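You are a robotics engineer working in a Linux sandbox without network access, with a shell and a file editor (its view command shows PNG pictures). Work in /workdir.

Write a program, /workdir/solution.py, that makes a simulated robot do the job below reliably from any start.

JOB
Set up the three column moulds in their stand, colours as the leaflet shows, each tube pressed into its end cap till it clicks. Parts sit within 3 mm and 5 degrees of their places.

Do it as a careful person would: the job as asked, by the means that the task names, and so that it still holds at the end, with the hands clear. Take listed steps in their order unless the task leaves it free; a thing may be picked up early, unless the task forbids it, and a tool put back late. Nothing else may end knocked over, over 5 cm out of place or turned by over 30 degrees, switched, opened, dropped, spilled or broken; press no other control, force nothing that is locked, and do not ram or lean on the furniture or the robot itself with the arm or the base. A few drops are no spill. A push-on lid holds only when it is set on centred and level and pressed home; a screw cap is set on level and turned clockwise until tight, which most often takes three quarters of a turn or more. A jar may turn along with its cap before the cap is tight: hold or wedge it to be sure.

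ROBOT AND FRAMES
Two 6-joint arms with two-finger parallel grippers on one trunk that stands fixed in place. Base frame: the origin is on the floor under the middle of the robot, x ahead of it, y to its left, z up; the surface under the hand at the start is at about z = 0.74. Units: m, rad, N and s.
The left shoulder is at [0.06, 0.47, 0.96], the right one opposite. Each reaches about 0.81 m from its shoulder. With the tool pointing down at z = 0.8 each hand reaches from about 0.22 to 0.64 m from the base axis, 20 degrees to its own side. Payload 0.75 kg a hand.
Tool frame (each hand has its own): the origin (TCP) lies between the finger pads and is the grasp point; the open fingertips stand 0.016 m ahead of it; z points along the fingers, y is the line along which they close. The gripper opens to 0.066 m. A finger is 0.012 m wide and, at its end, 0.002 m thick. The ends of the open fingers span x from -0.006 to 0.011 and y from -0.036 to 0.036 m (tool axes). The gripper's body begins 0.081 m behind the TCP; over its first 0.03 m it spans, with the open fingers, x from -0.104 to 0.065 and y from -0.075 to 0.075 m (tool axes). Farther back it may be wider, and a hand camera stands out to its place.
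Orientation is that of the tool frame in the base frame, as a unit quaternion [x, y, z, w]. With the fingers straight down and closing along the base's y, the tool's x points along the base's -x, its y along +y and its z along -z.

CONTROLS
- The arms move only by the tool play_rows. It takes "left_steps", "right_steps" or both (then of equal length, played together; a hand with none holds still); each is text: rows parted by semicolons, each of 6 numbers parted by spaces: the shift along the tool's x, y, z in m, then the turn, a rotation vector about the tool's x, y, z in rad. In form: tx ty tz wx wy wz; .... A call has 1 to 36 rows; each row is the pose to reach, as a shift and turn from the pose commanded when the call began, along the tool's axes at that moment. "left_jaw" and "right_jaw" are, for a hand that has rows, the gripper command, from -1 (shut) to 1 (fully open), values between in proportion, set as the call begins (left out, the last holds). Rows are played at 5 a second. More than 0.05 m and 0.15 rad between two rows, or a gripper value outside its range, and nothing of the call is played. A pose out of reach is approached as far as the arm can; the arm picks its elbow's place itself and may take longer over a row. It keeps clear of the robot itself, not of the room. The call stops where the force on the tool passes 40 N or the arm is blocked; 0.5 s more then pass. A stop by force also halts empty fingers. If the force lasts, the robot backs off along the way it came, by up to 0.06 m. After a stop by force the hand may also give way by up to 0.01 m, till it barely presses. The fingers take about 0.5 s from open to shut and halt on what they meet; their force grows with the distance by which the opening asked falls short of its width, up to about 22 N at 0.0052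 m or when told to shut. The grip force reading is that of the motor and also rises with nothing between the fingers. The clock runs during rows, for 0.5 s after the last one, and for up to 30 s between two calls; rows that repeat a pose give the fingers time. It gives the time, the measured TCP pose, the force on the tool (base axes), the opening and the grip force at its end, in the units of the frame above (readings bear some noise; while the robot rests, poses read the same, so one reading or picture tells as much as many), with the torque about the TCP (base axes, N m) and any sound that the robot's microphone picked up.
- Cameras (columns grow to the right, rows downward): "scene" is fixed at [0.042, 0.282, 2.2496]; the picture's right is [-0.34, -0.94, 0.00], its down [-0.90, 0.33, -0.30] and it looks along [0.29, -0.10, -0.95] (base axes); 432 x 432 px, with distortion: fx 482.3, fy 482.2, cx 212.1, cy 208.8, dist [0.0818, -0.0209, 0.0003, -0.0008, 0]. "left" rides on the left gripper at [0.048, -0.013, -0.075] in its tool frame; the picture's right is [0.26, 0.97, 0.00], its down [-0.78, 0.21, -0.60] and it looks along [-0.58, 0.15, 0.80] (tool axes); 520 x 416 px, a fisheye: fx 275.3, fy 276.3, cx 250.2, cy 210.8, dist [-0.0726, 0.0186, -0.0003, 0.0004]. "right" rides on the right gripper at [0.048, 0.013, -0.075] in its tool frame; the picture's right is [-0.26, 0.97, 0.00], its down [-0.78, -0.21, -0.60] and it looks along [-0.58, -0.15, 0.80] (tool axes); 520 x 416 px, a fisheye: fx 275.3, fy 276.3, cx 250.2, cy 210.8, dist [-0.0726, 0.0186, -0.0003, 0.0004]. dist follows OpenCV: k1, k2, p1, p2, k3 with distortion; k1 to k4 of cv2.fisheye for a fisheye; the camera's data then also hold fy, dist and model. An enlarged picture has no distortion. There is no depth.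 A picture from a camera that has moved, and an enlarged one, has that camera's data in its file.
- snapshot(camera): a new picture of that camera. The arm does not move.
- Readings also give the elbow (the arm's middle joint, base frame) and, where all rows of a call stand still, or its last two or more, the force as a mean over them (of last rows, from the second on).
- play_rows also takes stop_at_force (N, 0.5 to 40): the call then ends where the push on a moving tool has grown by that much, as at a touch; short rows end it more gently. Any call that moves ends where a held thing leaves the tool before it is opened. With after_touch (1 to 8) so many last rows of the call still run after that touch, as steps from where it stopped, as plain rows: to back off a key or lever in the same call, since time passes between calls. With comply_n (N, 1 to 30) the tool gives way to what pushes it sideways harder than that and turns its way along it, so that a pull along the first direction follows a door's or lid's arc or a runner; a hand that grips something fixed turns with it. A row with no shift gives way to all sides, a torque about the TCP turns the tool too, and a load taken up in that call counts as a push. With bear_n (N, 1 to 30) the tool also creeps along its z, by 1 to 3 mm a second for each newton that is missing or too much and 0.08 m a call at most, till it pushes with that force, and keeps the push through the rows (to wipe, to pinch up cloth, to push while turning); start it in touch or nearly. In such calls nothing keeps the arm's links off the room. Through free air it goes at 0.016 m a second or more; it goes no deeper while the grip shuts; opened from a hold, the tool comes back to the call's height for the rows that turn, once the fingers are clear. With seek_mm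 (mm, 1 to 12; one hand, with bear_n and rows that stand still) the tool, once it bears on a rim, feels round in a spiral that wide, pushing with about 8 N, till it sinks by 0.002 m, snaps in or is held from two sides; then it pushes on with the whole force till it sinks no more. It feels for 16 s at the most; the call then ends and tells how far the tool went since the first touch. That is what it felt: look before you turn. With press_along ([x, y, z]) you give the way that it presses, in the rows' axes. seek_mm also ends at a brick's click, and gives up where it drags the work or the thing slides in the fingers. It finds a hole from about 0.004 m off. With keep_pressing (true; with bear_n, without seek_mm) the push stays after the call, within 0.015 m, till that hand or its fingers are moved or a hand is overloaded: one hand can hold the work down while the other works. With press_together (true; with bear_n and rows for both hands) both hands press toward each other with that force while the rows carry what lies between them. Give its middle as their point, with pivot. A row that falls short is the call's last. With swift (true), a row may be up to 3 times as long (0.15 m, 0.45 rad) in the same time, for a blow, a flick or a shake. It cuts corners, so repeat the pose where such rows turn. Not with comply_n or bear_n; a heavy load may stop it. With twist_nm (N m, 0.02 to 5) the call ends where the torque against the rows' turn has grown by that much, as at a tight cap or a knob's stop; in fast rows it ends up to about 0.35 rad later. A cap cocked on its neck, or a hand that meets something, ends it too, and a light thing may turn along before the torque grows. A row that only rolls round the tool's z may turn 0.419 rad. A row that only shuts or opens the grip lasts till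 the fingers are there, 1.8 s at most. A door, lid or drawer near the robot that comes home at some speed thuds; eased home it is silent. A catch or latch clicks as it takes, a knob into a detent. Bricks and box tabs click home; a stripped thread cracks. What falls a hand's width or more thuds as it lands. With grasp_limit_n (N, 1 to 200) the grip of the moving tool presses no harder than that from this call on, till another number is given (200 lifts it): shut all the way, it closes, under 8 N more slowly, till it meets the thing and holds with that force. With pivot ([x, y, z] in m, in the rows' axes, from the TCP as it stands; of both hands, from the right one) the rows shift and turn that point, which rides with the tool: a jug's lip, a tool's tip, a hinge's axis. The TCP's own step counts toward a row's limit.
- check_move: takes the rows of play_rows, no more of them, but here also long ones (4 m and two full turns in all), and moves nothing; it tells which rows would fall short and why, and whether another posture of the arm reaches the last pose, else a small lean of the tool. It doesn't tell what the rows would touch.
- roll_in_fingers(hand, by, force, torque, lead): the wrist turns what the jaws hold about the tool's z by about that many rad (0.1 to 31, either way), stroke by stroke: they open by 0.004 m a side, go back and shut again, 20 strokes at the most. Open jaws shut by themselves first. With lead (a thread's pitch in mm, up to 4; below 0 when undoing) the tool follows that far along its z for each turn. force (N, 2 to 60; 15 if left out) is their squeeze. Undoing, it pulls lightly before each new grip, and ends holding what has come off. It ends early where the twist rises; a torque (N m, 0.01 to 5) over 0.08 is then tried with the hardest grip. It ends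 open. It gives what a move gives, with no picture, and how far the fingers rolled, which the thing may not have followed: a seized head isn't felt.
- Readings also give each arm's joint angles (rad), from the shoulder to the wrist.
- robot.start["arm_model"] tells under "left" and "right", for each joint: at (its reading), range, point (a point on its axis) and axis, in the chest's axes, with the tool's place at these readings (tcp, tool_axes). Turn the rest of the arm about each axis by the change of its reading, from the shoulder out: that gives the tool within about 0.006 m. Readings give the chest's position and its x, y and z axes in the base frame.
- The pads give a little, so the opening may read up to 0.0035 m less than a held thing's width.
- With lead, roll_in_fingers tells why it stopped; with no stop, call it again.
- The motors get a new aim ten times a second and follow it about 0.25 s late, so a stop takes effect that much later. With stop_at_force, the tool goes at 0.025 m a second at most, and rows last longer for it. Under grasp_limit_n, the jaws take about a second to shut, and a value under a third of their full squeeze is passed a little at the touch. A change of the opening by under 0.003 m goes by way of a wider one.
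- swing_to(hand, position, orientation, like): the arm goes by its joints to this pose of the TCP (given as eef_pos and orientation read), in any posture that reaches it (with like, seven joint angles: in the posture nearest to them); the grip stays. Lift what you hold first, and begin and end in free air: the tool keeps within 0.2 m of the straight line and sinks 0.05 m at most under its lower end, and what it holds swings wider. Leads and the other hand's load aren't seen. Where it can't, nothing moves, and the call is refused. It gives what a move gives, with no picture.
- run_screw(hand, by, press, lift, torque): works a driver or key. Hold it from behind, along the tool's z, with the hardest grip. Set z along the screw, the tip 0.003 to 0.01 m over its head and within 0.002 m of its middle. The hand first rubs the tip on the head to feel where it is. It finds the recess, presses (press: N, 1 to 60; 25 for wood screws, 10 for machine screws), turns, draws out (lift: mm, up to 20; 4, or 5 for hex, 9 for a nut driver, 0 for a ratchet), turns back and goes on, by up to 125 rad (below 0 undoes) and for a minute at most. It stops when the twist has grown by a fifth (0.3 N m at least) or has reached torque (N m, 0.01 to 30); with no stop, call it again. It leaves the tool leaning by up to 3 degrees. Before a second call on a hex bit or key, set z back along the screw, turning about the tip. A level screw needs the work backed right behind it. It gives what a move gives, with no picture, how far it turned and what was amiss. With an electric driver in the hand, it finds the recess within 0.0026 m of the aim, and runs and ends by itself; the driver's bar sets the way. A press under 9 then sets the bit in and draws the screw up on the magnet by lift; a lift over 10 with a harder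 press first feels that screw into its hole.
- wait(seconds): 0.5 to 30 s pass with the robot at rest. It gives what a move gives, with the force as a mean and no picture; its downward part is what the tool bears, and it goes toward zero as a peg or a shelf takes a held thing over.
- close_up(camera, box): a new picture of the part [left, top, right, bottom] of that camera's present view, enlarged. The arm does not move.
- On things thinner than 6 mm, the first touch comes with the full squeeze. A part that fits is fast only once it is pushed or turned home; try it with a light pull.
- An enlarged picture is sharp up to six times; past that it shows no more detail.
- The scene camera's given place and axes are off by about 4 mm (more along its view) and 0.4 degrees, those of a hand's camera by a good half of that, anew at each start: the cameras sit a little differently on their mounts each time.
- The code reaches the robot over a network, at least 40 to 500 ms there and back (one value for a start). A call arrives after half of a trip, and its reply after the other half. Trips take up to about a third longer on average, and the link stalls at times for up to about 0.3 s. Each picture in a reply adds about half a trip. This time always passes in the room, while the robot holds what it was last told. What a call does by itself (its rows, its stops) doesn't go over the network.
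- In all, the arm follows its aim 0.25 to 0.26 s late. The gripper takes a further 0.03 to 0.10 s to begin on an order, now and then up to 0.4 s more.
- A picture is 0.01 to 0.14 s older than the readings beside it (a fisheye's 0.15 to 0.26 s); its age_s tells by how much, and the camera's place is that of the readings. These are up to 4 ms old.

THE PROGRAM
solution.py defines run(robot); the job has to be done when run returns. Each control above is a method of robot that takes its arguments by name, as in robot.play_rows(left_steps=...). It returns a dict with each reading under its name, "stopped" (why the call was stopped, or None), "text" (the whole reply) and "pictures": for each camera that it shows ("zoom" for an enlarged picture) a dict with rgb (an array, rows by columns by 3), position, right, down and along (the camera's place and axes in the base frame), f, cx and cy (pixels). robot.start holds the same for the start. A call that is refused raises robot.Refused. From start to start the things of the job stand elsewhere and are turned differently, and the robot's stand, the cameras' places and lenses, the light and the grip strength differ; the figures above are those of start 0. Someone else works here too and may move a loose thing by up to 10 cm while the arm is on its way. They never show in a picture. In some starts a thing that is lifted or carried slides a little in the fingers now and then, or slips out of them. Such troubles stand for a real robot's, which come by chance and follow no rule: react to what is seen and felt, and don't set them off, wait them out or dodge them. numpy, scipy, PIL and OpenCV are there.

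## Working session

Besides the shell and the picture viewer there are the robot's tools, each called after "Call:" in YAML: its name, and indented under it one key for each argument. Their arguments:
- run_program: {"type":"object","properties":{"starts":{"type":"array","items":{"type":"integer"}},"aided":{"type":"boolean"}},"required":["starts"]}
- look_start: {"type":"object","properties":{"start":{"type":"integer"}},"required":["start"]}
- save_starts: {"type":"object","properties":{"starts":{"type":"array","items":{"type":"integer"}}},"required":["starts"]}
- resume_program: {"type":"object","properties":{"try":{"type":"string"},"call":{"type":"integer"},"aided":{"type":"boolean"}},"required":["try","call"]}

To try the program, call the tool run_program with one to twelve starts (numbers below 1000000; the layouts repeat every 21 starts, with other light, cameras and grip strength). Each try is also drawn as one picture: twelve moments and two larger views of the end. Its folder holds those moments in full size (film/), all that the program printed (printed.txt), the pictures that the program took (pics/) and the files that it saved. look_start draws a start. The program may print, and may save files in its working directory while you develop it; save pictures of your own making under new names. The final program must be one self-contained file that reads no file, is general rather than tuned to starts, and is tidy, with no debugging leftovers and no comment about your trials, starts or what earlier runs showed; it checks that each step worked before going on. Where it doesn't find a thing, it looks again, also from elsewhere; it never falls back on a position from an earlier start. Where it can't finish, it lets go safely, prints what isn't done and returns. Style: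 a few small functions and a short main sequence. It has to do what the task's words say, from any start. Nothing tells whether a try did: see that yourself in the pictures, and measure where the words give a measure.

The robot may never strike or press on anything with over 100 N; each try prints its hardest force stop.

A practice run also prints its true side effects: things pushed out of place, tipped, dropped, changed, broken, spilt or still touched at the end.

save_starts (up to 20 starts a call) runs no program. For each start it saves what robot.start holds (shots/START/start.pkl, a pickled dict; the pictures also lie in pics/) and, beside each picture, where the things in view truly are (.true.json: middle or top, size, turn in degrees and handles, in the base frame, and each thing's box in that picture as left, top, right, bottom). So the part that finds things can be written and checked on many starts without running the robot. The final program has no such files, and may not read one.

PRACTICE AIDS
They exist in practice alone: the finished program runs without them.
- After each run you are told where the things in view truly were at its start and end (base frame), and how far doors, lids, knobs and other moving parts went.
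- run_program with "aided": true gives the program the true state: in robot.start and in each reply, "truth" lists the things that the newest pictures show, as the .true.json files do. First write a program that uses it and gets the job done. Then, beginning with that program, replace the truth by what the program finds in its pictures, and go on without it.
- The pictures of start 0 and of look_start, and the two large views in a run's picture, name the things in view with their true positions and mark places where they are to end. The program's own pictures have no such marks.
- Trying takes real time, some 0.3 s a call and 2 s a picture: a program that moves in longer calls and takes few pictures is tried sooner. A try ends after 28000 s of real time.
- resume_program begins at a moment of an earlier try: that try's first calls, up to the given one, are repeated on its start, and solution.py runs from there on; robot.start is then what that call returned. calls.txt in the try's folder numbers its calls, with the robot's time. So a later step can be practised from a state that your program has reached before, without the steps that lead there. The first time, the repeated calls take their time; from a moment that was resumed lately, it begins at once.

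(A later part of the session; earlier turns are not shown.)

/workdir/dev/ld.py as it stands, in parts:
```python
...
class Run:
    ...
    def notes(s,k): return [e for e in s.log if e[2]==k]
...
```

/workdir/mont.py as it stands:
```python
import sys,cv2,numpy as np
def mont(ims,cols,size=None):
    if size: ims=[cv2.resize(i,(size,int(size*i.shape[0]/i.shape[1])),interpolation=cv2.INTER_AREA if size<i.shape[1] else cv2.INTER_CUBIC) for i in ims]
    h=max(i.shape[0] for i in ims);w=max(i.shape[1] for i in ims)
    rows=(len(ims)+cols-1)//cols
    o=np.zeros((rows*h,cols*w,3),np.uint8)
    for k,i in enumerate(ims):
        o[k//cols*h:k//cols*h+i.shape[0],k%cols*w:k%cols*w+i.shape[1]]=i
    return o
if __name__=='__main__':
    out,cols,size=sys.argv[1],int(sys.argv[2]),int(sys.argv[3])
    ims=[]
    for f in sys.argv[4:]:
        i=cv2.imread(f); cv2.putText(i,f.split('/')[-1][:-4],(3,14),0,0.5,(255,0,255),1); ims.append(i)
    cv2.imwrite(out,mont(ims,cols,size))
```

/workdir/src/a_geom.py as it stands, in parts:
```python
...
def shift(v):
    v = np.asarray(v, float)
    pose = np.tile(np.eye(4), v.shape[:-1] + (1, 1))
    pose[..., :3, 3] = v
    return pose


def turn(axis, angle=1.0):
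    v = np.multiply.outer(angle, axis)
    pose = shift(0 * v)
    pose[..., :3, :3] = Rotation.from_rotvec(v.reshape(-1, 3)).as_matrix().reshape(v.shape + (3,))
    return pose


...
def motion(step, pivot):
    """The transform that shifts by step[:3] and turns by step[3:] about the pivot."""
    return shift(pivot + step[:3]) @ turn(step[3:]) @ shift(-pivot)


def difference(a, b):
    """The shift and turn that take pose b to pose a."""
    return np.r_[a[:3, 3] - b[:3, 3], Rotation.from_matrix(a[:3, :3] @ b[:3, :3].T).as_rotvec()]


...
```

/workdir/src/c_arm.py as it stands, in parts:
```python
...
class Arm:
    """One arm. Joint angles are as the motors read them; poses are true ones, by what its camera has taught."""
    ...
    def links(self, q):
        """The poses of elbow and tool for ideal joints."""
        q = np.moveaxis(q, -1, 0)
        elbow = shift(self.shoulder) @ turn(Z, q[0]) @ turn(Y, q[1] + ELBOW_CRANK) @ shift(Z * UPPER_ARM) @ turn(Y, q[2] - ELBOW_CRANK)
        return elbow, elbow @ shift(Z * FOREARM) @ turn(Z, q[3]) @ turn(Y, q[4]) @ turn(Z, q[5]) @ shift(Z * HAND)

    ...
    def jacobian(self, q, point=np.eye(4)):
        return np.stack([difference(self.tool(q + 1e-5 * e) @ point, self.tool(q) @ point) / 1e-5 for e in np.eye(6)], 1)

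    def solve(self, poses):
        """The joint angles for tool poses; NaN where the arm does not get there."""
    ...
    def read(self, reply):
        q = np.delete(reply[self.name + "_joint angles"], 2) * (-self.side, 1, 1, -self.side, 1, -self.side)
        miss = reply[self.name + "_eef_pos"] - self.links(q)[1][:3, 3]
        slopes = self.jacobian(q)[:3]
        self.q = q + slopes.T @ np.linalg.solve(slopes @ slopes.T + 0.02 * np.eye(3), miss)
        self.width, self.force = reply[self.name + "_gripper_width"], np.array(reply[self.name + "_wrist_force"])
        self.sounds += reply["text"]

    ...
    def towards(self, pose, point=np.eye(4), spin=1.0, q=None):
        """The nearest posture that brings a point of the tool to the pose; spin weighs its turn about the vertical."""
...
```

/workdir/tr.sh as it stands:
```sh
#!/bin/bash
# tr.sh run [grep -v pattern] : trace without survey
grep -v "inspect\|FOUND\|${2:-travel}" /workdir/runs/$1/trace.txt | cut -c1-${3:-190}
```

```bash
cd /workdir && cat > dev/l1.py <<'E'
import pickle,sys,numpy as np,glob
log=pickle.load(open(glob.glob(f'/workdir/runs/{sys.argv[1]}/log.pkl')[0],'rb'))
F=lambda v:' '.join('%3.0f'%x for x in v*1000)
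for e in log:
    if e[2]=='follow' and int(sys.argv[2])<=e[0]<=int(sys.argv[3]):
        n,z,_,name,q,d,miss,bias,fr,diff,free=e[:11]
        print(n,name[0],'d',F(d),'|m',F(miss),'|b',F(bias),'|f',F(fr),'|mm',(diff[:3]*1000).round(1),'' if free else 'C')
print(q.round(2))
E
python3 dev/l1.py 013_start0 67 112; ./tr.sh 013_start6 | grep "off\|PLACED\|plan" | cut -d' ' -f1,4- | head -50
```

```text
67 l d -552 647 -1264 641 162 -1912 |m   1  -9  15 -16  -9  15 |b   1  -4  -0  12  -2  -8 |f   2  15   8   4   7   5 |mm [ 1.9  0.8 -1.1] 
69 l d  -1  23  51 -17 -101 -10 |m  -1  -7   7  -3  -2   0 |b   1  -9   8   3  -7   0 |f   2  15   8   4   7   5 |mm [ 1.2  0.6 -2. ] 
70 l d  -1  -7   7  -2  -2  -1 |m  -1  -7  -0  -4  -3   1 |b   1 -13  12   1  -8   0 |f   2  13  10   5   8   5 |mm [-0.4  2.4 -4.9] 
71 l d  -2  -7  -0  -3  -3  -1 |m   0  -6   5  -3   3   2 |b  -0 -17  12  -1 -10   1 |f   2  15  10   6   9   4 |mm [ 0.9 -0.6 -1.7] 
72 l d   0  -6   5  -2   3  -1 |m  -0  -5  -3   1  -2   5 |b   0 -20  15  -3  -8   2 |f   2  17   8   6   8   4 |mm [-1.6  1.2 -4.7] 
73 l d  -0  -5  -3   3  -2   1 |m  -1  -5   1  -5   1  -5 |b   0 -23  13  -2  -9   4 |f   2  18   7   6   7   3 |mm [ 0.7  1.  -2.3] 
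74 l d  -0  -5   1  -6   1  -3 |m   0  -1  -3   2  -2   1 |b  -0 -26  14  -5  -8   2 |f   2  19   7   5   7   2 |mm [-1.2  0.4 -1.6] 
76 l d  -0  -0  -4  -1  -3  -0 |m  -1   1  -1   1   3  -0 |b   0 -26  12  -4  -9   2 |f   2  19   6   4   7   1 |mm [ 0.3 -0.1  0.6] 
77 l d  -0   1  -1   1   3   1 |m  -0   1   0  -2  -7   1 |b  -0 -25  12  -4  -8   2 |f   2  19   7   4   6   1 |mm [-0.5  0.9  0. ] 
78 l d  -0   1   0  -1  -7  -1 |m  -0   1  -5  -1   7   1 |b  -0 -25  12  -5 -12   2 |f   2  20   7   4   4   1 |mm [ 0.3  0.1 -0.5] 
79 l d  -0   1  -5  -1   7  -0 |m   0   1   1  -3  -3  -0 |b  -0 -24   9  -6  -8   3 |f   2  20   7   4   3   1 |mm [-0.1  0.3  0.6] 
80 l d   0   1   1  -2  -3  -1 |m   0   1  -3   1   2  -1 |b  -0 -24   9  -7 -10   3 |f   2  20   7   5   2   1 |mm [-0.2 -0.  -0. ] 
82 l d  -4  22  -6  15 -12   8 |m  -1   5   7   1  -5   2 |b  -0 -23   8  -7  -8   3 |f   2  20   6   4   1   1 |mm [ 1.7 -0.9  5.5] C
84 l d   5 -16  14  -7  15  -4 |m  -0  -3   8   1  -3  -2 |b  -0 -23   8  -7  -8   3 |f   2  20   6   4   1   1 |mm [ 0.7 -0.6  0.4] 
85 l d   0  -3   8   0  -3  -0 |m   1   2  -3  -1  -1  -0 |b  -0 -25  12  -6 -10   2 |f   2  21   8   4   1   2 |mm [-0.8  0.3 -0. ] 
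86 l d   1   2  -3  -1  -1  -1 |m   0   1   4   6  -1   3 |b   0 -24  10  -7 -11   2 |f   2  21   7   4   1   2 |mm [ 0.1 -1.5  2.3] 
87 l d   0   1   4   6  -1   3 |m   0   2  -5  -1  -1  -4 |b   0 -23  12  -4 -12   4 |f   2  21   6   3   2   1 |mm [-0.9  0.8 -0.7] 
88 l d   1   2  -5  -2  -1  -1 |m  -2   1   2   1   1   0 |b   0 -22  10  -4 -12   1 |f   2  21   5   3   2   1 |mm [1.5 0.3 1.4] 
89 l d  -2   1   2   1   1   0 |m  -1   1  -2   1   3  -1 |b  -1 -22  11  -4 -11   1 |f   2  22   4   2   2   1 |mm [0.7 0.3 0.5] 
91 l d  -2   1  -1  -2  -2  -1 |m   1   1   3   0  -1   4 |b  -1 -21  10  -3 -10   1 |f   2  22   4   2   2   1 |mm [ 0.1 -0.9  1.5] 
92 l d   1   1   3   2  -1   1 |m   1   1  -0  -3   2  -1 |b  -1 -20  11  -3 -10   3 |f   2  22   3   2   3   1 |mm [ 0.4 -0.2  0.7] 
93 l d   1   1  -0  -3   2  -1 |m   1   1   0  -2  -4  -3 |b  -1 -20  11  -5  -9   3 |f   2  22   3   2   2   1 |mm [-0.5  0.2  0.3] 
94 l d   1   1   0  -3  -4  -2 |m  -0   1  -6   3   5  -2 |b  -0 -19  11  -6 -11   1 |f   2  23   3   2   1   2 |mm [-0.6  0.  -1.1] 
95 l d   0   1  -6   2   5   1 |m   0  -3   1  -0  -1   1 |b  -0 -19   8  -5  -8  -0 |f   2  23   3   2   1   2 |mm [-0.3  0.2 -1.5] 
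96 l d   0  -3   1   0  -1  -0 |m  -0   2  -2  -2   2  -1 |b  -0 -20   9  -5  -9   0 |f   2  22   3   1   1   2 |mm [0.4 0.2 0.8] 
98 l d  -0  21  -3  -2 -18  -1 |m  -0   2  12   4  -5  -3 |b  -0 -19   8  -6  -8  -0 |f   2  22   2   1   1   2 |mm [ 1.7 -2.1  5.1] C
100 l d   1 -16  12   4  20   2 |m  -0  -3   6   3  -0  -2 |b  -0 -19   8  -6  -8  -0 |f   2  22   2   1   1   2 |mm [ 0.6 -1.1  0.5] 
101 l d   0  -3   6   2  -0   1 |m   0  -3   6  -3  -4   1 |b  -0 -21  11  -4  -8  -2 |f   2  22   4   2   1   2 |mm [ 0.7 -0.1  0.1] 
102 l d  -0  -3   6  -2  -4  -1 |m  -0  -2   4   3  -2   6 |b  -0 -22  14  -6 -10  -1 |f   2  23   5   2   1   2 |mm [ 0.2 -0.6  0. ] 
103 l d  -0  -2   4   4  -2   2 |m  -1  -1  -1   1   3  -1 |b  -0 -23  17  -4 -11   2 |f   2  24   6   1   1   1 |mm [ 0.2  0.  -0.7] 
105 l d  -5   4 -16  13  11   7 |m   0   1  -1   1  -2  -2 |b  -0 -24  16  -4  -9   1 |f   2  24   6   1   1   1 |mm [-0.6  0.2  0. ] 
106 l d   0   1  -1  -0  -3  -0 |m   0  -0   1  -2  -4  -0 |b  -0 -23  16  -3 -11   0 |f   2  24   6   2   1   1 |mm [-0.3  0.6 -0.4] 
107 l d   0  -0   0  -2  -4  -1 |m   0   0   0   1  -2  -3 |b  -0 -24  16  -5 -13   0 |f   2  24   6   2   2   1 |mm [-0.6 -0.1 -0.1] 
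108 l d   1   0   0  -0  -3  -0 |m  -1   1  -7   2   7  -1 |b   0 -23  16  -4 -14  -2 |f   2  24   6   1   3   2 |mm [-0.   0.6 -1.3] 
109 l d  -1   1  -6   1   7   1 |m  -1   0  -1  -2  -3   2 |b  -1 -23  12  -3 -10  -2 |f   2  24   6   1   1   2 |mm [-0.   1.3 -0.6] 
110 l d  -1   0  -1  -1  -3  -0 |m   1   1  -0  -1   6   4 |b  -1 -23  12  -4 -12  -1 |f   2  24   7   1   1   2 |mm [ 0.7 -1.2  1.2] 
112 l d   5  -2   7 -18  -0  -9 |m  -0   1   2  -1  -2   1 |b  -1 -22  12  -5  -9   1 |f   2  24   7   1   1   2 |mm [ 0.5 -0.1  1.4] 
[-0.7   1.    0.87 -0.02  0.87 -0.06]
#45 plan orange cap plan[3.4 left h27 lean48 goal (544.0 -52.9 759.5 t0.0)]
#66    off <0.6 2.2 26.0|0.7 -0.2 0.0> [-2.3  1.7  0.5]
#73    off <-1.4 0.4 2.3|-0.0 0.3 0.0> [0.2 0.5 0. ]
#80    off <0.4 1.5 3.7|0.6 0.1 -0.0> [-1.5  1.8 -1.6]
#86    off <0.0 0.2 4.4|-0.1 0.3 0.0> [ 0.6 -0.1 -0.3]
#88    off <0.7 -0.5 -3.8|0.2 -0.1 0.0> [-1.5  0.9 -0.7]
#95    off <0.3 -0.2 3.6|-0.1 -0.0 0.0> [-1.3  1.4  0.1]
#97    off <-0.7 -0.6 -6.0|-0.2 -0.1 0.0> [-0.1 -0.5 -0.8]
#101    off <-0.2 -1.5 0.9|0.2 0.2 -0.0> [ 1.4 -3.5 -1.3]
#101 PLACED orange cap <0.0 -0.9 1.6|0.2 0.2 -0.0> true(552 -53 771 t0)
#101 plan orange cap plan[2.0 left h28 lean32 goal (544.3 19.1 759.5 t0.0)]
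#119    off <-2.8 4.8 25.6|1.7 1.5 -0.0> [-3.2  4.2 -1.2]
#126    off <-0.1 -0.5 5.4|-0.1 0.2 0.0> [ 0.8 -0.2 -1. ]
#128    off <0.5 -1.0 -5.3|-0.3 -0.1 0.0> [ 1.5 -1.  -1.2]
#132    off <0.2 -0.7 -0.1|-0.3 0.3 0.0> [-0.3 -0.5 -1.2]
#132 PLACED orange cap <-1.5 -1.8 -1.0|-0.3 0.3 0.0> true(552 19 771 t0)
#132 plan orange cap plan[2.5 left h28 lean16 goal (544.5 91.1 759.5 t0.0)]
#148    off <4.3 10.0 33.3|1.2 0.2 -0.0> [-5.   3.4 -0.9]
#155    off <-2.0 -5.0 -0.6|0.1 -0.7 0.0> [ 3.2 -3.2 -0.2]
#162    off <0.1 -0.5 -0.9|0.1 0.2 -0.0> [ 0.8  0.  -0.4]
#164    off <-2.6 2.7 -6.6|0.1 -0.0 0.0> [-1.6  0.4 -0.1]
#168    off <0.5 -2.9 -4.0|-0.8 -8.1 0.0> [ 4.5 -3.5  0.3]
#168 PLACED orange cap <0.5 -2.9 -4.0|-0.8 -8.1 0.0> true(554 92 775 t9)
#168 plan wooden yoke plan[0.8 left h17 lean32 goal (544.3 19.1 817.0 t0.0)]
#181    off <-1.2 0.7 19.6|0.2 1.2 -0.0> [-0.9  0.7 -1.4]
#188    off <-0.5 -0.2 1.4|-0.0 0.3 0.0> [-1.   1.1 -2.8]
#190    off <-0.1 -0.3 -4.8|-0.2 0.1 0.0> [-3.6  4.3 -2. ]
#194    off <0.2 -0.4 -0.4|0.0 0.4 0.1> [ 2.5 -3.9  0.2]
#194 PLACED wooden yoke <-0.0 -0.4 -0.4|0.0 0.4 -0.0> true(552 20 823 t0)
```

```bash
cd /workdir
cat > dev/l5.py <<'E'
from ld import *
r=Run(sys.argv[1]);n=sys.argv[2];lo,hi=int(sys.argv[3]),int(sys.argv[4])
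class R: pass
R.start=pickle.load(open(r.dir+'/start.pkl','rb'));a=Arm(R,n);C=a.links(a.q)[1];rows=[]
for e in r.notes('call'):
    if n+'_steps' in e[4]:
        C=C@motion(np.array(e[4][n+'_steps'].split(';')[-1].split(),float),0*Z);a.read(e[5])
        if lo<=e[0]<=hi:
            qc=a.q
            for _ in range(5): qc=a.towards(C,q=qc)
            tau=-a.jacobian(a.q).T@np.r_[e[5][n+'_wrist_force'],e[5][n+'_moment']];rows.append((e[0],qc-a.q,tau,a.q))
D,T=np.array([x[1] for x in rows]),np.array([x[2] for x in rows])
for k,d,t,q in rows[:int(sys.argv[5])]: print(k,' '.join('%4.0f'%x for x in d*1000),'|',' '.join('%5.2f'%x for x in t),'|',' '.join('%5.0f'%x for x in q*1000))
for j in range(6):
    p=np.polyfit(D[:,j],T[:,j],1);print(j,'kp %.1f zero at %.1f mrad resid %.1f mrad, corr %.2f'%(p[0],-p[1]/p[0]*1000,np.std(T[:,j]-np.polyval(p,D[:,j]))/p[0]*1000,np.corrcoef(D[:,j],T[:,j])[0,1]))
E
cd dev; python3 l5.py 013_start0 left 67 158 28; python3 l5.py 013_start6 left 67 97 0;python3 l5.py 013_start44 left 1 157 0;python3 l5.py 013_start6 right 1 190 0
```

```text
67    2  -13   15   -5  -11    7 |  0.01  0.62  1.06 -0.04  0.71 -0.02 |  -696   975   829    -2   966   -44
69    0  -16   15   -0   -9    0 |  0.32  0.14  0.83  0.11  0.63 -0.01 |  -696  1005   873   -16   866   -54
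70   -1  -20   11   -3  -11    1 | -0.20 -1.07 -1.48 -0.07 -0.87 -0.03 |  -696  1005   881   -14   868   -56
71    0  -23   17   -4   -7    2 |  0.03 -0.25  0.25 -0.02  0.36 -0.02 |  -698  1004   875   -14   861   -59
72    0  -25   12   -2  -10    7 | -0.33  0.67  1.54 -0.03  1.07  0.02 |  -698  1004   883   -17   866   -65
73   -0  -28   14   -8   -8   -1 | -0.34  0.53  1.25 -0.09  0.91  0.02 |  -697  1003   879    -9   863   -59
74    0  -26   11   -4  -10    3 |  0.25 -0.32 -0.07  0.04  0.09 -0.04 |  -698   999   883   -17   866   -63
76   -0  -25   11   -3   -7    2 |  0.41 -0.08  0.92  0.07  0.83 -0.03 |  -698   998   880   -19   860   -63
77   -0  -25   12   -6  -15    3 | -0.24 -0.68 -0.52 -0.08 -0.23 -0.02 |  -698   998   879   -16   870   -63
78   -0  -24    7   -6   -5    4 | -0.06 -0.81 -0.72  0.00 -0.28 -0.01 |  -698   998   884   -16   856   -65
79   -0  -23   10   -8  -11    3 | -0.92 -0.38 -0.11 -0.20  0.03  0.00 |  -699   998   878   -14   866   -65
80   -0  -23    7   -6   -7    2 |  0.38 -0.21 -0.06  0.11  0.02  0.01 |  -699   998   882   -17   861   -65
82   -1  -18   15   -5  -13    4 | -0.02  0.13  0.71 -0.03  0.53 -0.02 |  -702  1014   868    -3   854   -59
84   -0  -26   15   -6  -12    1 |  0.27  0.02  1.05  0.07  0.88 -0.02 |  -697  1001   875   -10   872   -61
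85    0  -23    9   -7  -12    2 |  0.11 -0.62 -0.47 -0.03 -0.18 -0.07 |  -698   996   885    -9   870   -61
86    0  -22   14   -1  -12    5 |  0.08 -0.98 -0.99  0.01 -0.47  0.00 |  -698   996   878   -16   870   -65
87    1  -21    7   -4  -13   -1 |  0.36 -0.65 -0.47  0.10 -0.20  0.03 |  -697   996   887    -9   869   -58
88   -2  -21   12   -3  -11    1 |  0.20 -1.27 -1.42  0.10 -0.73  0.04 |  -695   997   880   -12   867   -59
89   -2  -20    9   -3   -8    1 |  0.24 -1.16 -1.30  0.00 -0.67 -0.05 |  -696   997   884   -12   865   -58
91   -0  -20   13   -3  -11    5 |  0.17 -0.58 -0.46  0.02 -0.14 -0.00 |  -698   997   880   -14   864   -63
92   -0  -19   11   -7   -8    2 | -0.93 -0.45  0.28 -0.19  0.42  0.03 |  -698   997   882    -9   861   -61
93    0  -19   12   -7  -13   -1 | -0.30 -0.44 -0.62 -0.05 -0.32 -0.00 |  -699   997   882   -10   867   -59
94   -0  -18    5   -4   -6   -1 | -0.10 -0.47 -0.50 -0.03 -0.22  0.01 |  -698   997   888   -16   858   -59
95    0  -21    9   -5  -10    1 | -0.11 -0.54  0.03 -0.06  0.19 -0.02 |  -698  1000   881   -14   865   -59
96   -0  -18    7   -7   -7   -1 | -0.30 -0.67 -0.31 -0.14 -0.04 -0.05 |  -697   996   884   -12   861   -58
98   -0  -18   20   -2  -13   -3 |  0.13  0.72  0.54  0.01  0.21 -0.01 |  -697  1015   869   -17   849   -56
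100   -0  -22   14   -3   -8   -3 |  0.03 -0.00  0.57  0.01  0.47  0.01 |  -696  1002   875   -17   868   -52
101    0  -23   17   -7  -12   -1 | -0.24 -1.45 -1.24 -0.02 -0.53  0.02 |  -696  1002   875   -12   872   -52
0 kp 1.1 zero at 16.7 mrad resid 305.9 mrad, corr 0.00
1 kp 35.2 zero at -14.5 mrad resid 19.6 mrad, corr 0.15
2 kp 30.8 zero at 11.0 mrad resid 28.3 mrad, corr 0.11
3 kp 8.9 zero at -4.5 mrad resid 8.2 mrad, corr 0.27
4 kp 81.0 zero at -11.7 mrad resid 5.9 mrad, corr 0.44
5 kp -0.3 zero at -0.5 mrad resid -94.8 mrad, corr -0.03
0 kp -57.4 zero at 1.2 mrad resid -6.4 mrad, corr -0.22
1 kp -6.2 zero at -65.2 mrad resid -101.2 mrad, corr -0.03
2 kp 38.3 zero at 8.4 mrad resid 15.0 mrad, corr 0.29
3 kp 1.6 zero at 8.8 mrad resid 28.8 mrad, corr 0.25
4 kp 28.2 zero at -4.0 mrad resid 9.6 mrad, corr 0.37
5 kp 1.2 zero at 10.1 mrad resid 25.0 mrad, corr 0.30
0 kp 2.6 zero at -2.2 mrad resid 105.3 mrad, corr 0.04
1 kp 8.1 zero at 7.0 mrad resid 73.4 mrad, corr 0.09
2 kp 34.1 zero at 6.9 mrad resid 22.9 mrad, corr 0.30
3 kp -0.2 zero at -32.2 mrad resid -618.2 mrad, corr -0.01
4 kp 29.8 zero at -5.1 mrad resid 16.3 mrad, corr 0.25
5 kp 0.4 zero at -14.1 mrad resid 51.9 mrad, corr 0.14
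0 kp 7.1 zero at -15.8 mrad resid 43.5 mrad, corr 0.13
1 kp 2.8 zero at 66.8 mrad resid 165.0 mrad, corr 0.06
2 kp 77.0 zero at 0.8 mrad resid 7.7 mrad, corr 0.70
3 kp 2.2 zero at -0.7 mrad resid 55.6 mrad, corr 0.19
4 kp -5.8 zero at 11.3 mrad resid -80.3 mrad, corr -0.06
5 kp 0.0 zero at -14.9 mrad resid 584.3 mrad, corr 0.02
```

```bash
cd /workdir; cat > dev/l5.py <<'E'
from ld import *
r=Run(sys.argv[1]);n=sys.argv[2];lo,hi=int(sys.argv[3]),int(sys.argv[4])
class R: pass
R.start=pickle.load(open(r.dir+'/start.pkl','rb'));a=Arm(R,n);C=a.links(a.q)[1];q0=None
F=lambda v:' '.join('%4.0f'%x for x in v*1000)
def pose(d,n): return shift(d[n+'_eef_pos'])@turn(Rotation.from_quat(d[n+'_orientation']).as_rotvec())
for e in r.notes('call'):
    if n+'_steps' in e[4]:
        Cs=np.array([C@motion(np.array(s.split(),float),0*Z) for s in e[4][n+'_steps'].split(';')]);C=Cs[-1];a.read(e[5])
        if lo<=e[0]<=hi:
            q0=a.q if q0 is None else q0;qc=a.solve(Cs)
            print(e[0],'lead',F(qc[-2]-q0),'| end',F(qc[-1]-q0),'| q',F(a.q-q0),'|',(difference(pose(e[5],n),a.links(a.q)[1])[3:]*1000).round(0),np.array(e[5][n+'_wrist_force']))
E
cd dev; python3 l5.py 013_start0 left 74 100; python3 - <<'E'
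from ld import *
r=Run('013_start0');print([e for e in r.notes('call') if e[0]==82][0][5]['text'][:900])
E
```

```text
74 lead    0  -45   18   -9   -3    1 | end    0  -26   11   -4  -10    3 | q    0    0    0    0    0    0 | [-1. -0.  0.] [ 0.1 -0.5 -0.7]
76 lead   -0  -26    2  -10  -19    2 | end   -0  -26    8   -5  -13    2 | q    0   -2   -3   -2   -6    0 | [-0. -0.  1.] [ 3.7 -3.9 -1.4]
77 lead   -2   -6    1   -1   -5    4 | end   -0  -26    8   -5  -11    3 | q   -0   -1   -4    1    3    0 | [-0. -3.  2.] [-0.2  0.7 -0.8]
78 lead   -1   -6    8   -9  -19    0 | end   -1  -25    8   -5  -15    2 | q   -0   -1    1    1  -10   -2 | [-0. -1.  1.] [-1.2  1.2 -1. ]
79 lead   -1   -5   -2   -9   -8    1 | end   -1  -25    5   -5  -11    1 | q   -1   -1   -5    3   -0   -2 | [-1. -0.  2.] [ 1.4  0.7 -0.7]
80 lead   -1   -4   12  -11  -15   -1 | end   -1  -24    5   -6  -13    0 | q   -1   -1   -1   -0   -5   -2 | [-2. -1.  0.] [-0.1 -0.7 -0.4]
82 lead   -7   17   -6   13  -27    9 | end   -5   -3    0    9  -26    8 | q   -4   15  -15   14  -13    4 | [-0. -1. -0.] [ 2.9 -2.4 -0.6]
84 lead    3  -45   13   -3   -5    2 | end    1  -24    7    1   -6    3 | q    1    2   -8    7    6    2 | [ 1. -2. -1.] [ 4.3 -4.1 -1.3]
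85 lead    1  -47   19    1   -9    4 | end    1  -26   11    1   -8    4 | q    0   -3    2    8    4    2 | [-2. -2. -0.] [-0.6  0.4 -0.8]
86 lead    3   -4    2   -4  -10    1 | end    1  -25    9    0   -9    3 | q    1   -3   -5    1    3   -2 | [-1. -1.  1.] [-2.1  1.6 -1. ]
87 lead    1   -3   17    6  -11    5 | end    1  -24   11    4  -10    4 | q    1   -3    4    8    3    5 | [-1. -1.  1.] [-0.7 -0.2 -0.8]
88 lead    4   -2    4   -1  -12    4 | end    2  -23    9    2  -10    5 | q    3   -2   -3    5    1    4 | [ 0. -1.  2.] [-3.4  2.4 -1.1]
89 lead   -1   -1   14    4   -8    7 | end    0  -23   10    2   -9    6 | q    2   -3    1    5   -1    5 | [-0. -2.  1.] [-3.1  2.2 -1. ]
91 lead   -3   -0    6   -3  -15    4 | end   -1  -22    9   -0  -13    5 | q   -0   -2   -3    3   -2    0 | [-1. -1. -0.] [-0.9  0.4 -0.8]
92 lead    1    0   14    4  -16    5 | end   -1  -22   11    1  -13    4 | q   -0   -2   -0    8   -5    2 | [ 0. -1.  2.] [ 3.1 -0.8 -1.4]
93 lead    1    1   11   -2  -10    2 | end   -0  -21   11   -0  -12    3 | q   -1   -2   -1    7    1    4 | [-3. -1.  2.] [-1.5  1.9 -0.3]
94 lead    2    2   11   -5  -16    1 | end    0  -21   11   -2  -15    3 | q    0   -3    5    1   -8    4 | [-1. -1.  2.] [-1.1  1.1 -0.5]
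95 lead    0    3    4   -0  -11    7 | end    0  -20    7   -2  -12    5 | q    0    1   -2    3   -2    4 | [-3. -1.  3.] [ 1.7 -1.2 -1.2]
96 lead    1  -44   11   -2  -13    4 | end    1  -22    8   -2  -12    4 | q    1   -3    1    5   -5    5 | [-2.  0.  0.] [ 0.7  0.1 -1.1]
98 lead    1   20    4   -3  -32    4 | end    1   -1    6   -3  -31    4 | q    1   16  -14   -0  -18    7 | [ 1. -1.  2.] [ 0.4 -0.6  0.9]
100 lead    3  -41    8   -1   -5   11 | end    2  -19    6   -3   -6    8 | q    2    2   -8   -0    2   11 | [-0. -1.  1.] [ 2.5 -2.2 -0.7]
clock: 225.1
left_eef_pos: [0.5568, 0.0496, 0.7921]
left_orientation: [0.309, 0.93, -0.076, 0.187]
left_wrist_force: [2.9, -2.4, -0.6]
left_moment: [0.09, 0.07, -0.01]
left_gripper_width: 0.056
left_gripper_force: 22.0
left_joint angles: [0.702, 1.014, 0.0, 0.867, 0.003, 0.853, 0.059]
left_elbow: [0.2791, 0.2851, 1.0678]
right_eef_pos: [0.5752, -0.097, 0.8573]
right_orientation: [0.656, 0.525, 0.317, -0.439]
right_wrist_force: [0.0, 0.6, -0.1]
right_moment: [0.01, -0.04, -0.01]
right_gripper_width: 0.0661
right_gripper_force: 0.0
right_joint angles: [0.349, 1.018, 0.0, 0.991, 1.281, 1.14, 1.531]
right_elbow: [0.329, -0.372, 1.067]
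left joints allow a turn about the tool's z of: [2.967, -2.967]
chest position: [0.0002, 0.0, 0.9601]
chest axes: [[1.0, 0.0, 0.0], [0.0, 1.0, 0.0], [0.0, 0.0, 1.0]]
```

```bash
cd /workdir && ./tr.sh 013_start6 | grep "#1[46][0-9] \|#155" | cut -c1-150;  ./tr.sh 013_start44 | grep "#1[345][0-9] " | cut -c1-150; cd dev; python3 ld.py 013_start6 3 500 54 55 57 59 41 66
```

```text
#140 z53 298s/255 eyed orange cap fit[(394.1 408.2 748.7 t0.2) s0.89 n162] <0.3 -0.2 0.0|-0.0 -0.0 -0.0>
#144 z53 304s/258 shut 0.0552 <0.0 -0.5 -0.2|-0.1 -0.0 -0.2>
#146 z54 306s/261 eyed orange cap fit[(392.6 410.0 789.3 t0.3) s0.87 n145] <-0.1 0.0 0.1|0.1 -0.0 0.0>
#148 z55 313s/267 watch stand 0.60 <-2.7 -4.2 -0.7|-2.4 0.5 -0.2> cap 0.80 <-2.7 0.6 -7.1|0.2 0.9 -0.0>
#148 z55 313s/267    off <4.3 10.0 33.3|1.2 0.2 -0.0> [-5.   3.4 -0.9]
#155 z56 322s/275 watch stand 0.33 <0.5 1.0 0.3|0.8 -0.6 0.8> cap 0.89 <-0.8 -1.2 -0.7|-0.0 -0.4 -0.0>
#155 z56 322s/275    off <-2.0 -5.0 -0.6|0.1 -0.7 0.0> [ 3.2 -3.2 -0.2]
#162 z57 332s/284 watch stand 0.52 <0.1 2.0 0.3|0.6 -0.4 0.6> cap 0.83 <0.1 0.0 -1.2|-0.0 0.1 -0.0>
#162 z57 332s/284    off <0.1 -0.5 -0.9|0.1 0.2 -0.0> [ 0.8  0.  -0.4]
#164 z58 334s/287 watch stand 0.35 <-0.9 -1.6 -0.2|-1.2 0.1 0.6> cap 0.88 <-0.3 -0.4 -0.2|-0.1 -0.2 0.0>
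#164 z58 334s/287    off <-2.6 2.7 -6.6|0.1 -0.0 0.0> [-1.6  0.4 -0.1]
#168 z59 340s/292 watch stand 0.35 <-0.3 1.4 0.2|0.2 -0.6 0.4> cap 0.95 <-0.2 -2.0 -8.7|-0.7 -7.9 0.2>
#168 z59 340s/292    off <0.5 -2.9 -4.0|-0.8 -8.1 0.0> [ 4.5 -3.5  0.3]
#168 z59 340s/292 PLACED orange cap <0.5 -2.9 -4.0|-0.8 -8.1 0.0> true(554 92 775 t9)
#168 z59 340s/292 STATE
#168 z59 340s/292 plan wooden yoke plan[0.8 left h17 lean32 goal (544.3 19.1 817.0 t0.0)]
#134 z57 310s/263 watch stand 0.69 <-3.4 -4.8 -0.8|-1.4 1.1 -0.6> cap 0.82 <-0.0 -0.5 -1.5|-1.3 -0.6 -0.0>
#134 z57 310s/263    off <-0.5 0.7 0.4|-1.1 -0.6 0.0> [ 2.4 -1.2 -1.5]
#141 z58 320s/271 watch stand 0.70 <-3.6 -5.6 -0.9|-1.3 1.1 -0.5> cap 0.79 <-0.5 0.1 0.5|1.2 0.5 0.0>
#141 z58 320s/271    off <0.6 -0.8 5.2|0.9 0.3 -0.0> [ 2.8 -1.5 -0.8]
#145 z59 325s/276 watch stand 0.68 <-3.6 -5.6 -0.9|-1.4 1.1 -0.6> cap 0.72 <-0.1 -0.3 -0.3|-0.1 -0.0 -0.0>
#145 z59 325s/276    off <0.2 -0.5 3.8|-0.0 -0.1 0.0> [-1.1  0.6 -0.4]
#147 z60 329s/280 watch stand 0.69 <-4.3 -4.8 -0.8|-1.6 0.5 -0.6> cap 0.77 <-0.1 -0.3 -0.4|-0.9 -0.4 0.0>
#147 z60 329s/280    off <1.5 -2.3 -4.2|-1.0 -0.8 0.0> [ 3.8 -1.9  5.5]
#151 z61 335s/287 watch stand 0.55 <-4.2 -5.6 -0.8|-1.4 0.3 -0.5> cap 0.26 <-1.9 0.3 -3.3|-1.5 3.0 -0.0>
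#151 z61 335s/287 Traceback (most recent call last):
#151 z61 335s/287 END {'play_rows': 161, 'close_up': 59}
```

View /tmp/m.png

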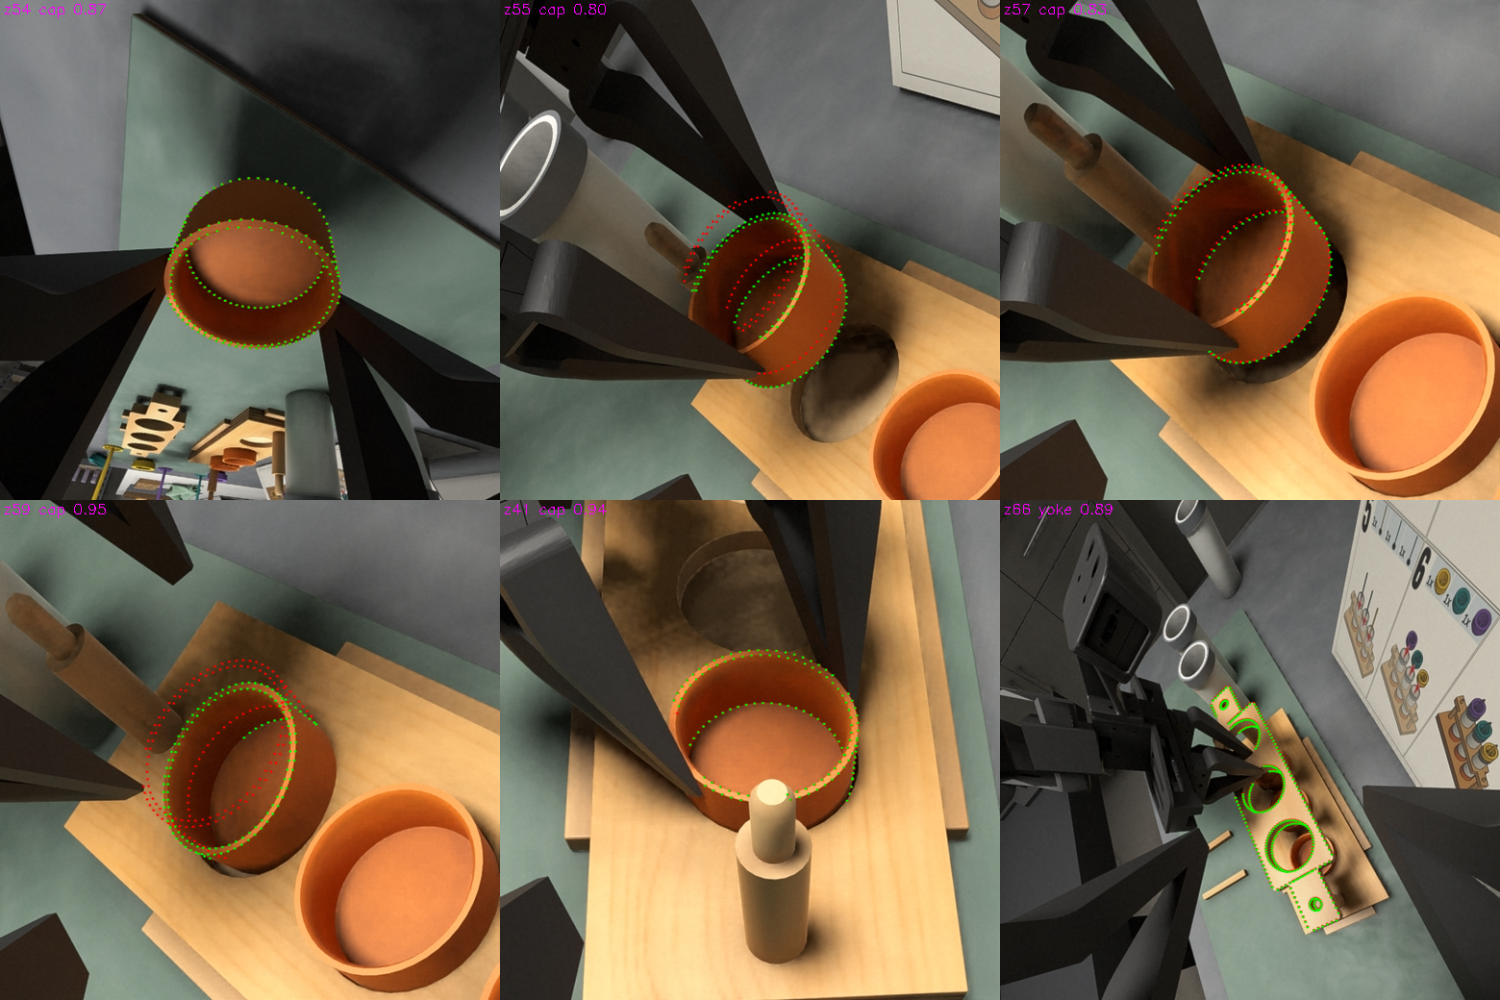

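```bash
cd /workdir/dev; cat > l6.py <<'E'
from ld import *
r=Run('013_start0');calls={e[0]:e for e in r.notes('call')}
fits=r.notes('fit')
for n in(68,75,81,83,90,97,99,104,111,116,118,125):
    T=[t for t in calls[n][5].get('truth',[]) if t['name']=='end cap' and t['centre'][1]<.1]
    st,cap=[[e for e in fits if e[0]==n and e[5][0]==k][-1][6][0] for k in('stand','cap')]
    rel=inv(st)@cap@shift(Z*.012)
    print(n,'fit',(rel[:3,3]*1000),'true',T and (np.array(T[0]['centre'])-(.552,.12,.749))*1000,T and T[0]['tilt'],'eef',(np.array(calls[n-1][5]['left_eef_pos'])-(.552,.12,.749))*1000,calls[n-1][5]['right_eef_pos'])
print(calls[68][5].keys(),T)
E
python3 l6.py
```

```text
68 fit [  0.6 -67.9  59.8] true [  1. -71.  61.] 1 eef [  3.8 -64.7  74.1] [0.5754, -0.0974, 0.8575]
75 fit [ -1.2 -70.6  32.1] true [ -1. -73.  34.] 1 eef [  2.  -67.7  46.6] [0.5752, -0.0971, 0.8573]
81 fit [ -0.3 -71.6  33.7] true [  0. -76.  36.] 1 eef [  2.9 -69.   48.4] [0.5752, -0.097, 0.8573]
83 fit [  1.9 -76.1  29.7] true [  2. -77.  30.] 1 eef [  4.8 -70.4  43.1] [0.5752, -0.097, 0.8573]
90 fit [  0.5 -70.4  34. ] true [  1. -73.  35.] 1 eef [  3.7 -66.1  48.1] [0.5751, -0.097, 0.8573]
97 fit [ -0.2 -71.4  34.3] true [  0. -75.  36.] 1 eef [  3.6 -67.4  48.8] [0.5751, -0.097, 0.8573]
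99 fit [  2.6 -75.7  29.3] true [  3. -77.  30.] 1 eef [  5.6 -70.1  42.5] [0.5751, -0.097, 0.8573]
104 fit [ -0.3 -70.   32. ] true [  0. -73.  33.] 1 eef [  3.4 -66.6  46.6] [0.5751, -0.097, 0.8573]
111 fit [  1.1 -73.1  35.1] true [  1. -76.  37.] 1 eef [  4.3 -69.9  49.7] [0.5751, -0.097, 0.8573]
116 fit [ -0.  -71.5  34.6] true [  0. -75.  36.] 1 eef [  3.3 -68.7  49.2] [0.5751, -0.097, 0.8573]
118 fit [  1.3 -75.2  28.4] true [  2. -77.  29.] 2 eef [  4.5 -70.2  42.1] [0.5751, -0.097, 0.8573]
125 fit [  0.2 -71.1  33.2] true [  1. -74.  35.] 1 eef [  3.4 -67.7  47.5] [0.5751, -0.097, 0.8574]
dict_keys(['stopped', 'text', '2.35 times; it has an f, cx and cy of its own', 'truth']) [{'name': 'end cap', 'centre': [0.553, 0.046, 0.784], 'size': [0.057, 0.057, 0.024], 'yaw': -38.0, 'tilt': 1, 'foot_top_z': [0.771, 0.796]}]
```

```bash
cd /workdir/dev; python3 ld.py 013_start0 2 900 39:cap 39:stand
```

```text
(no output)
```

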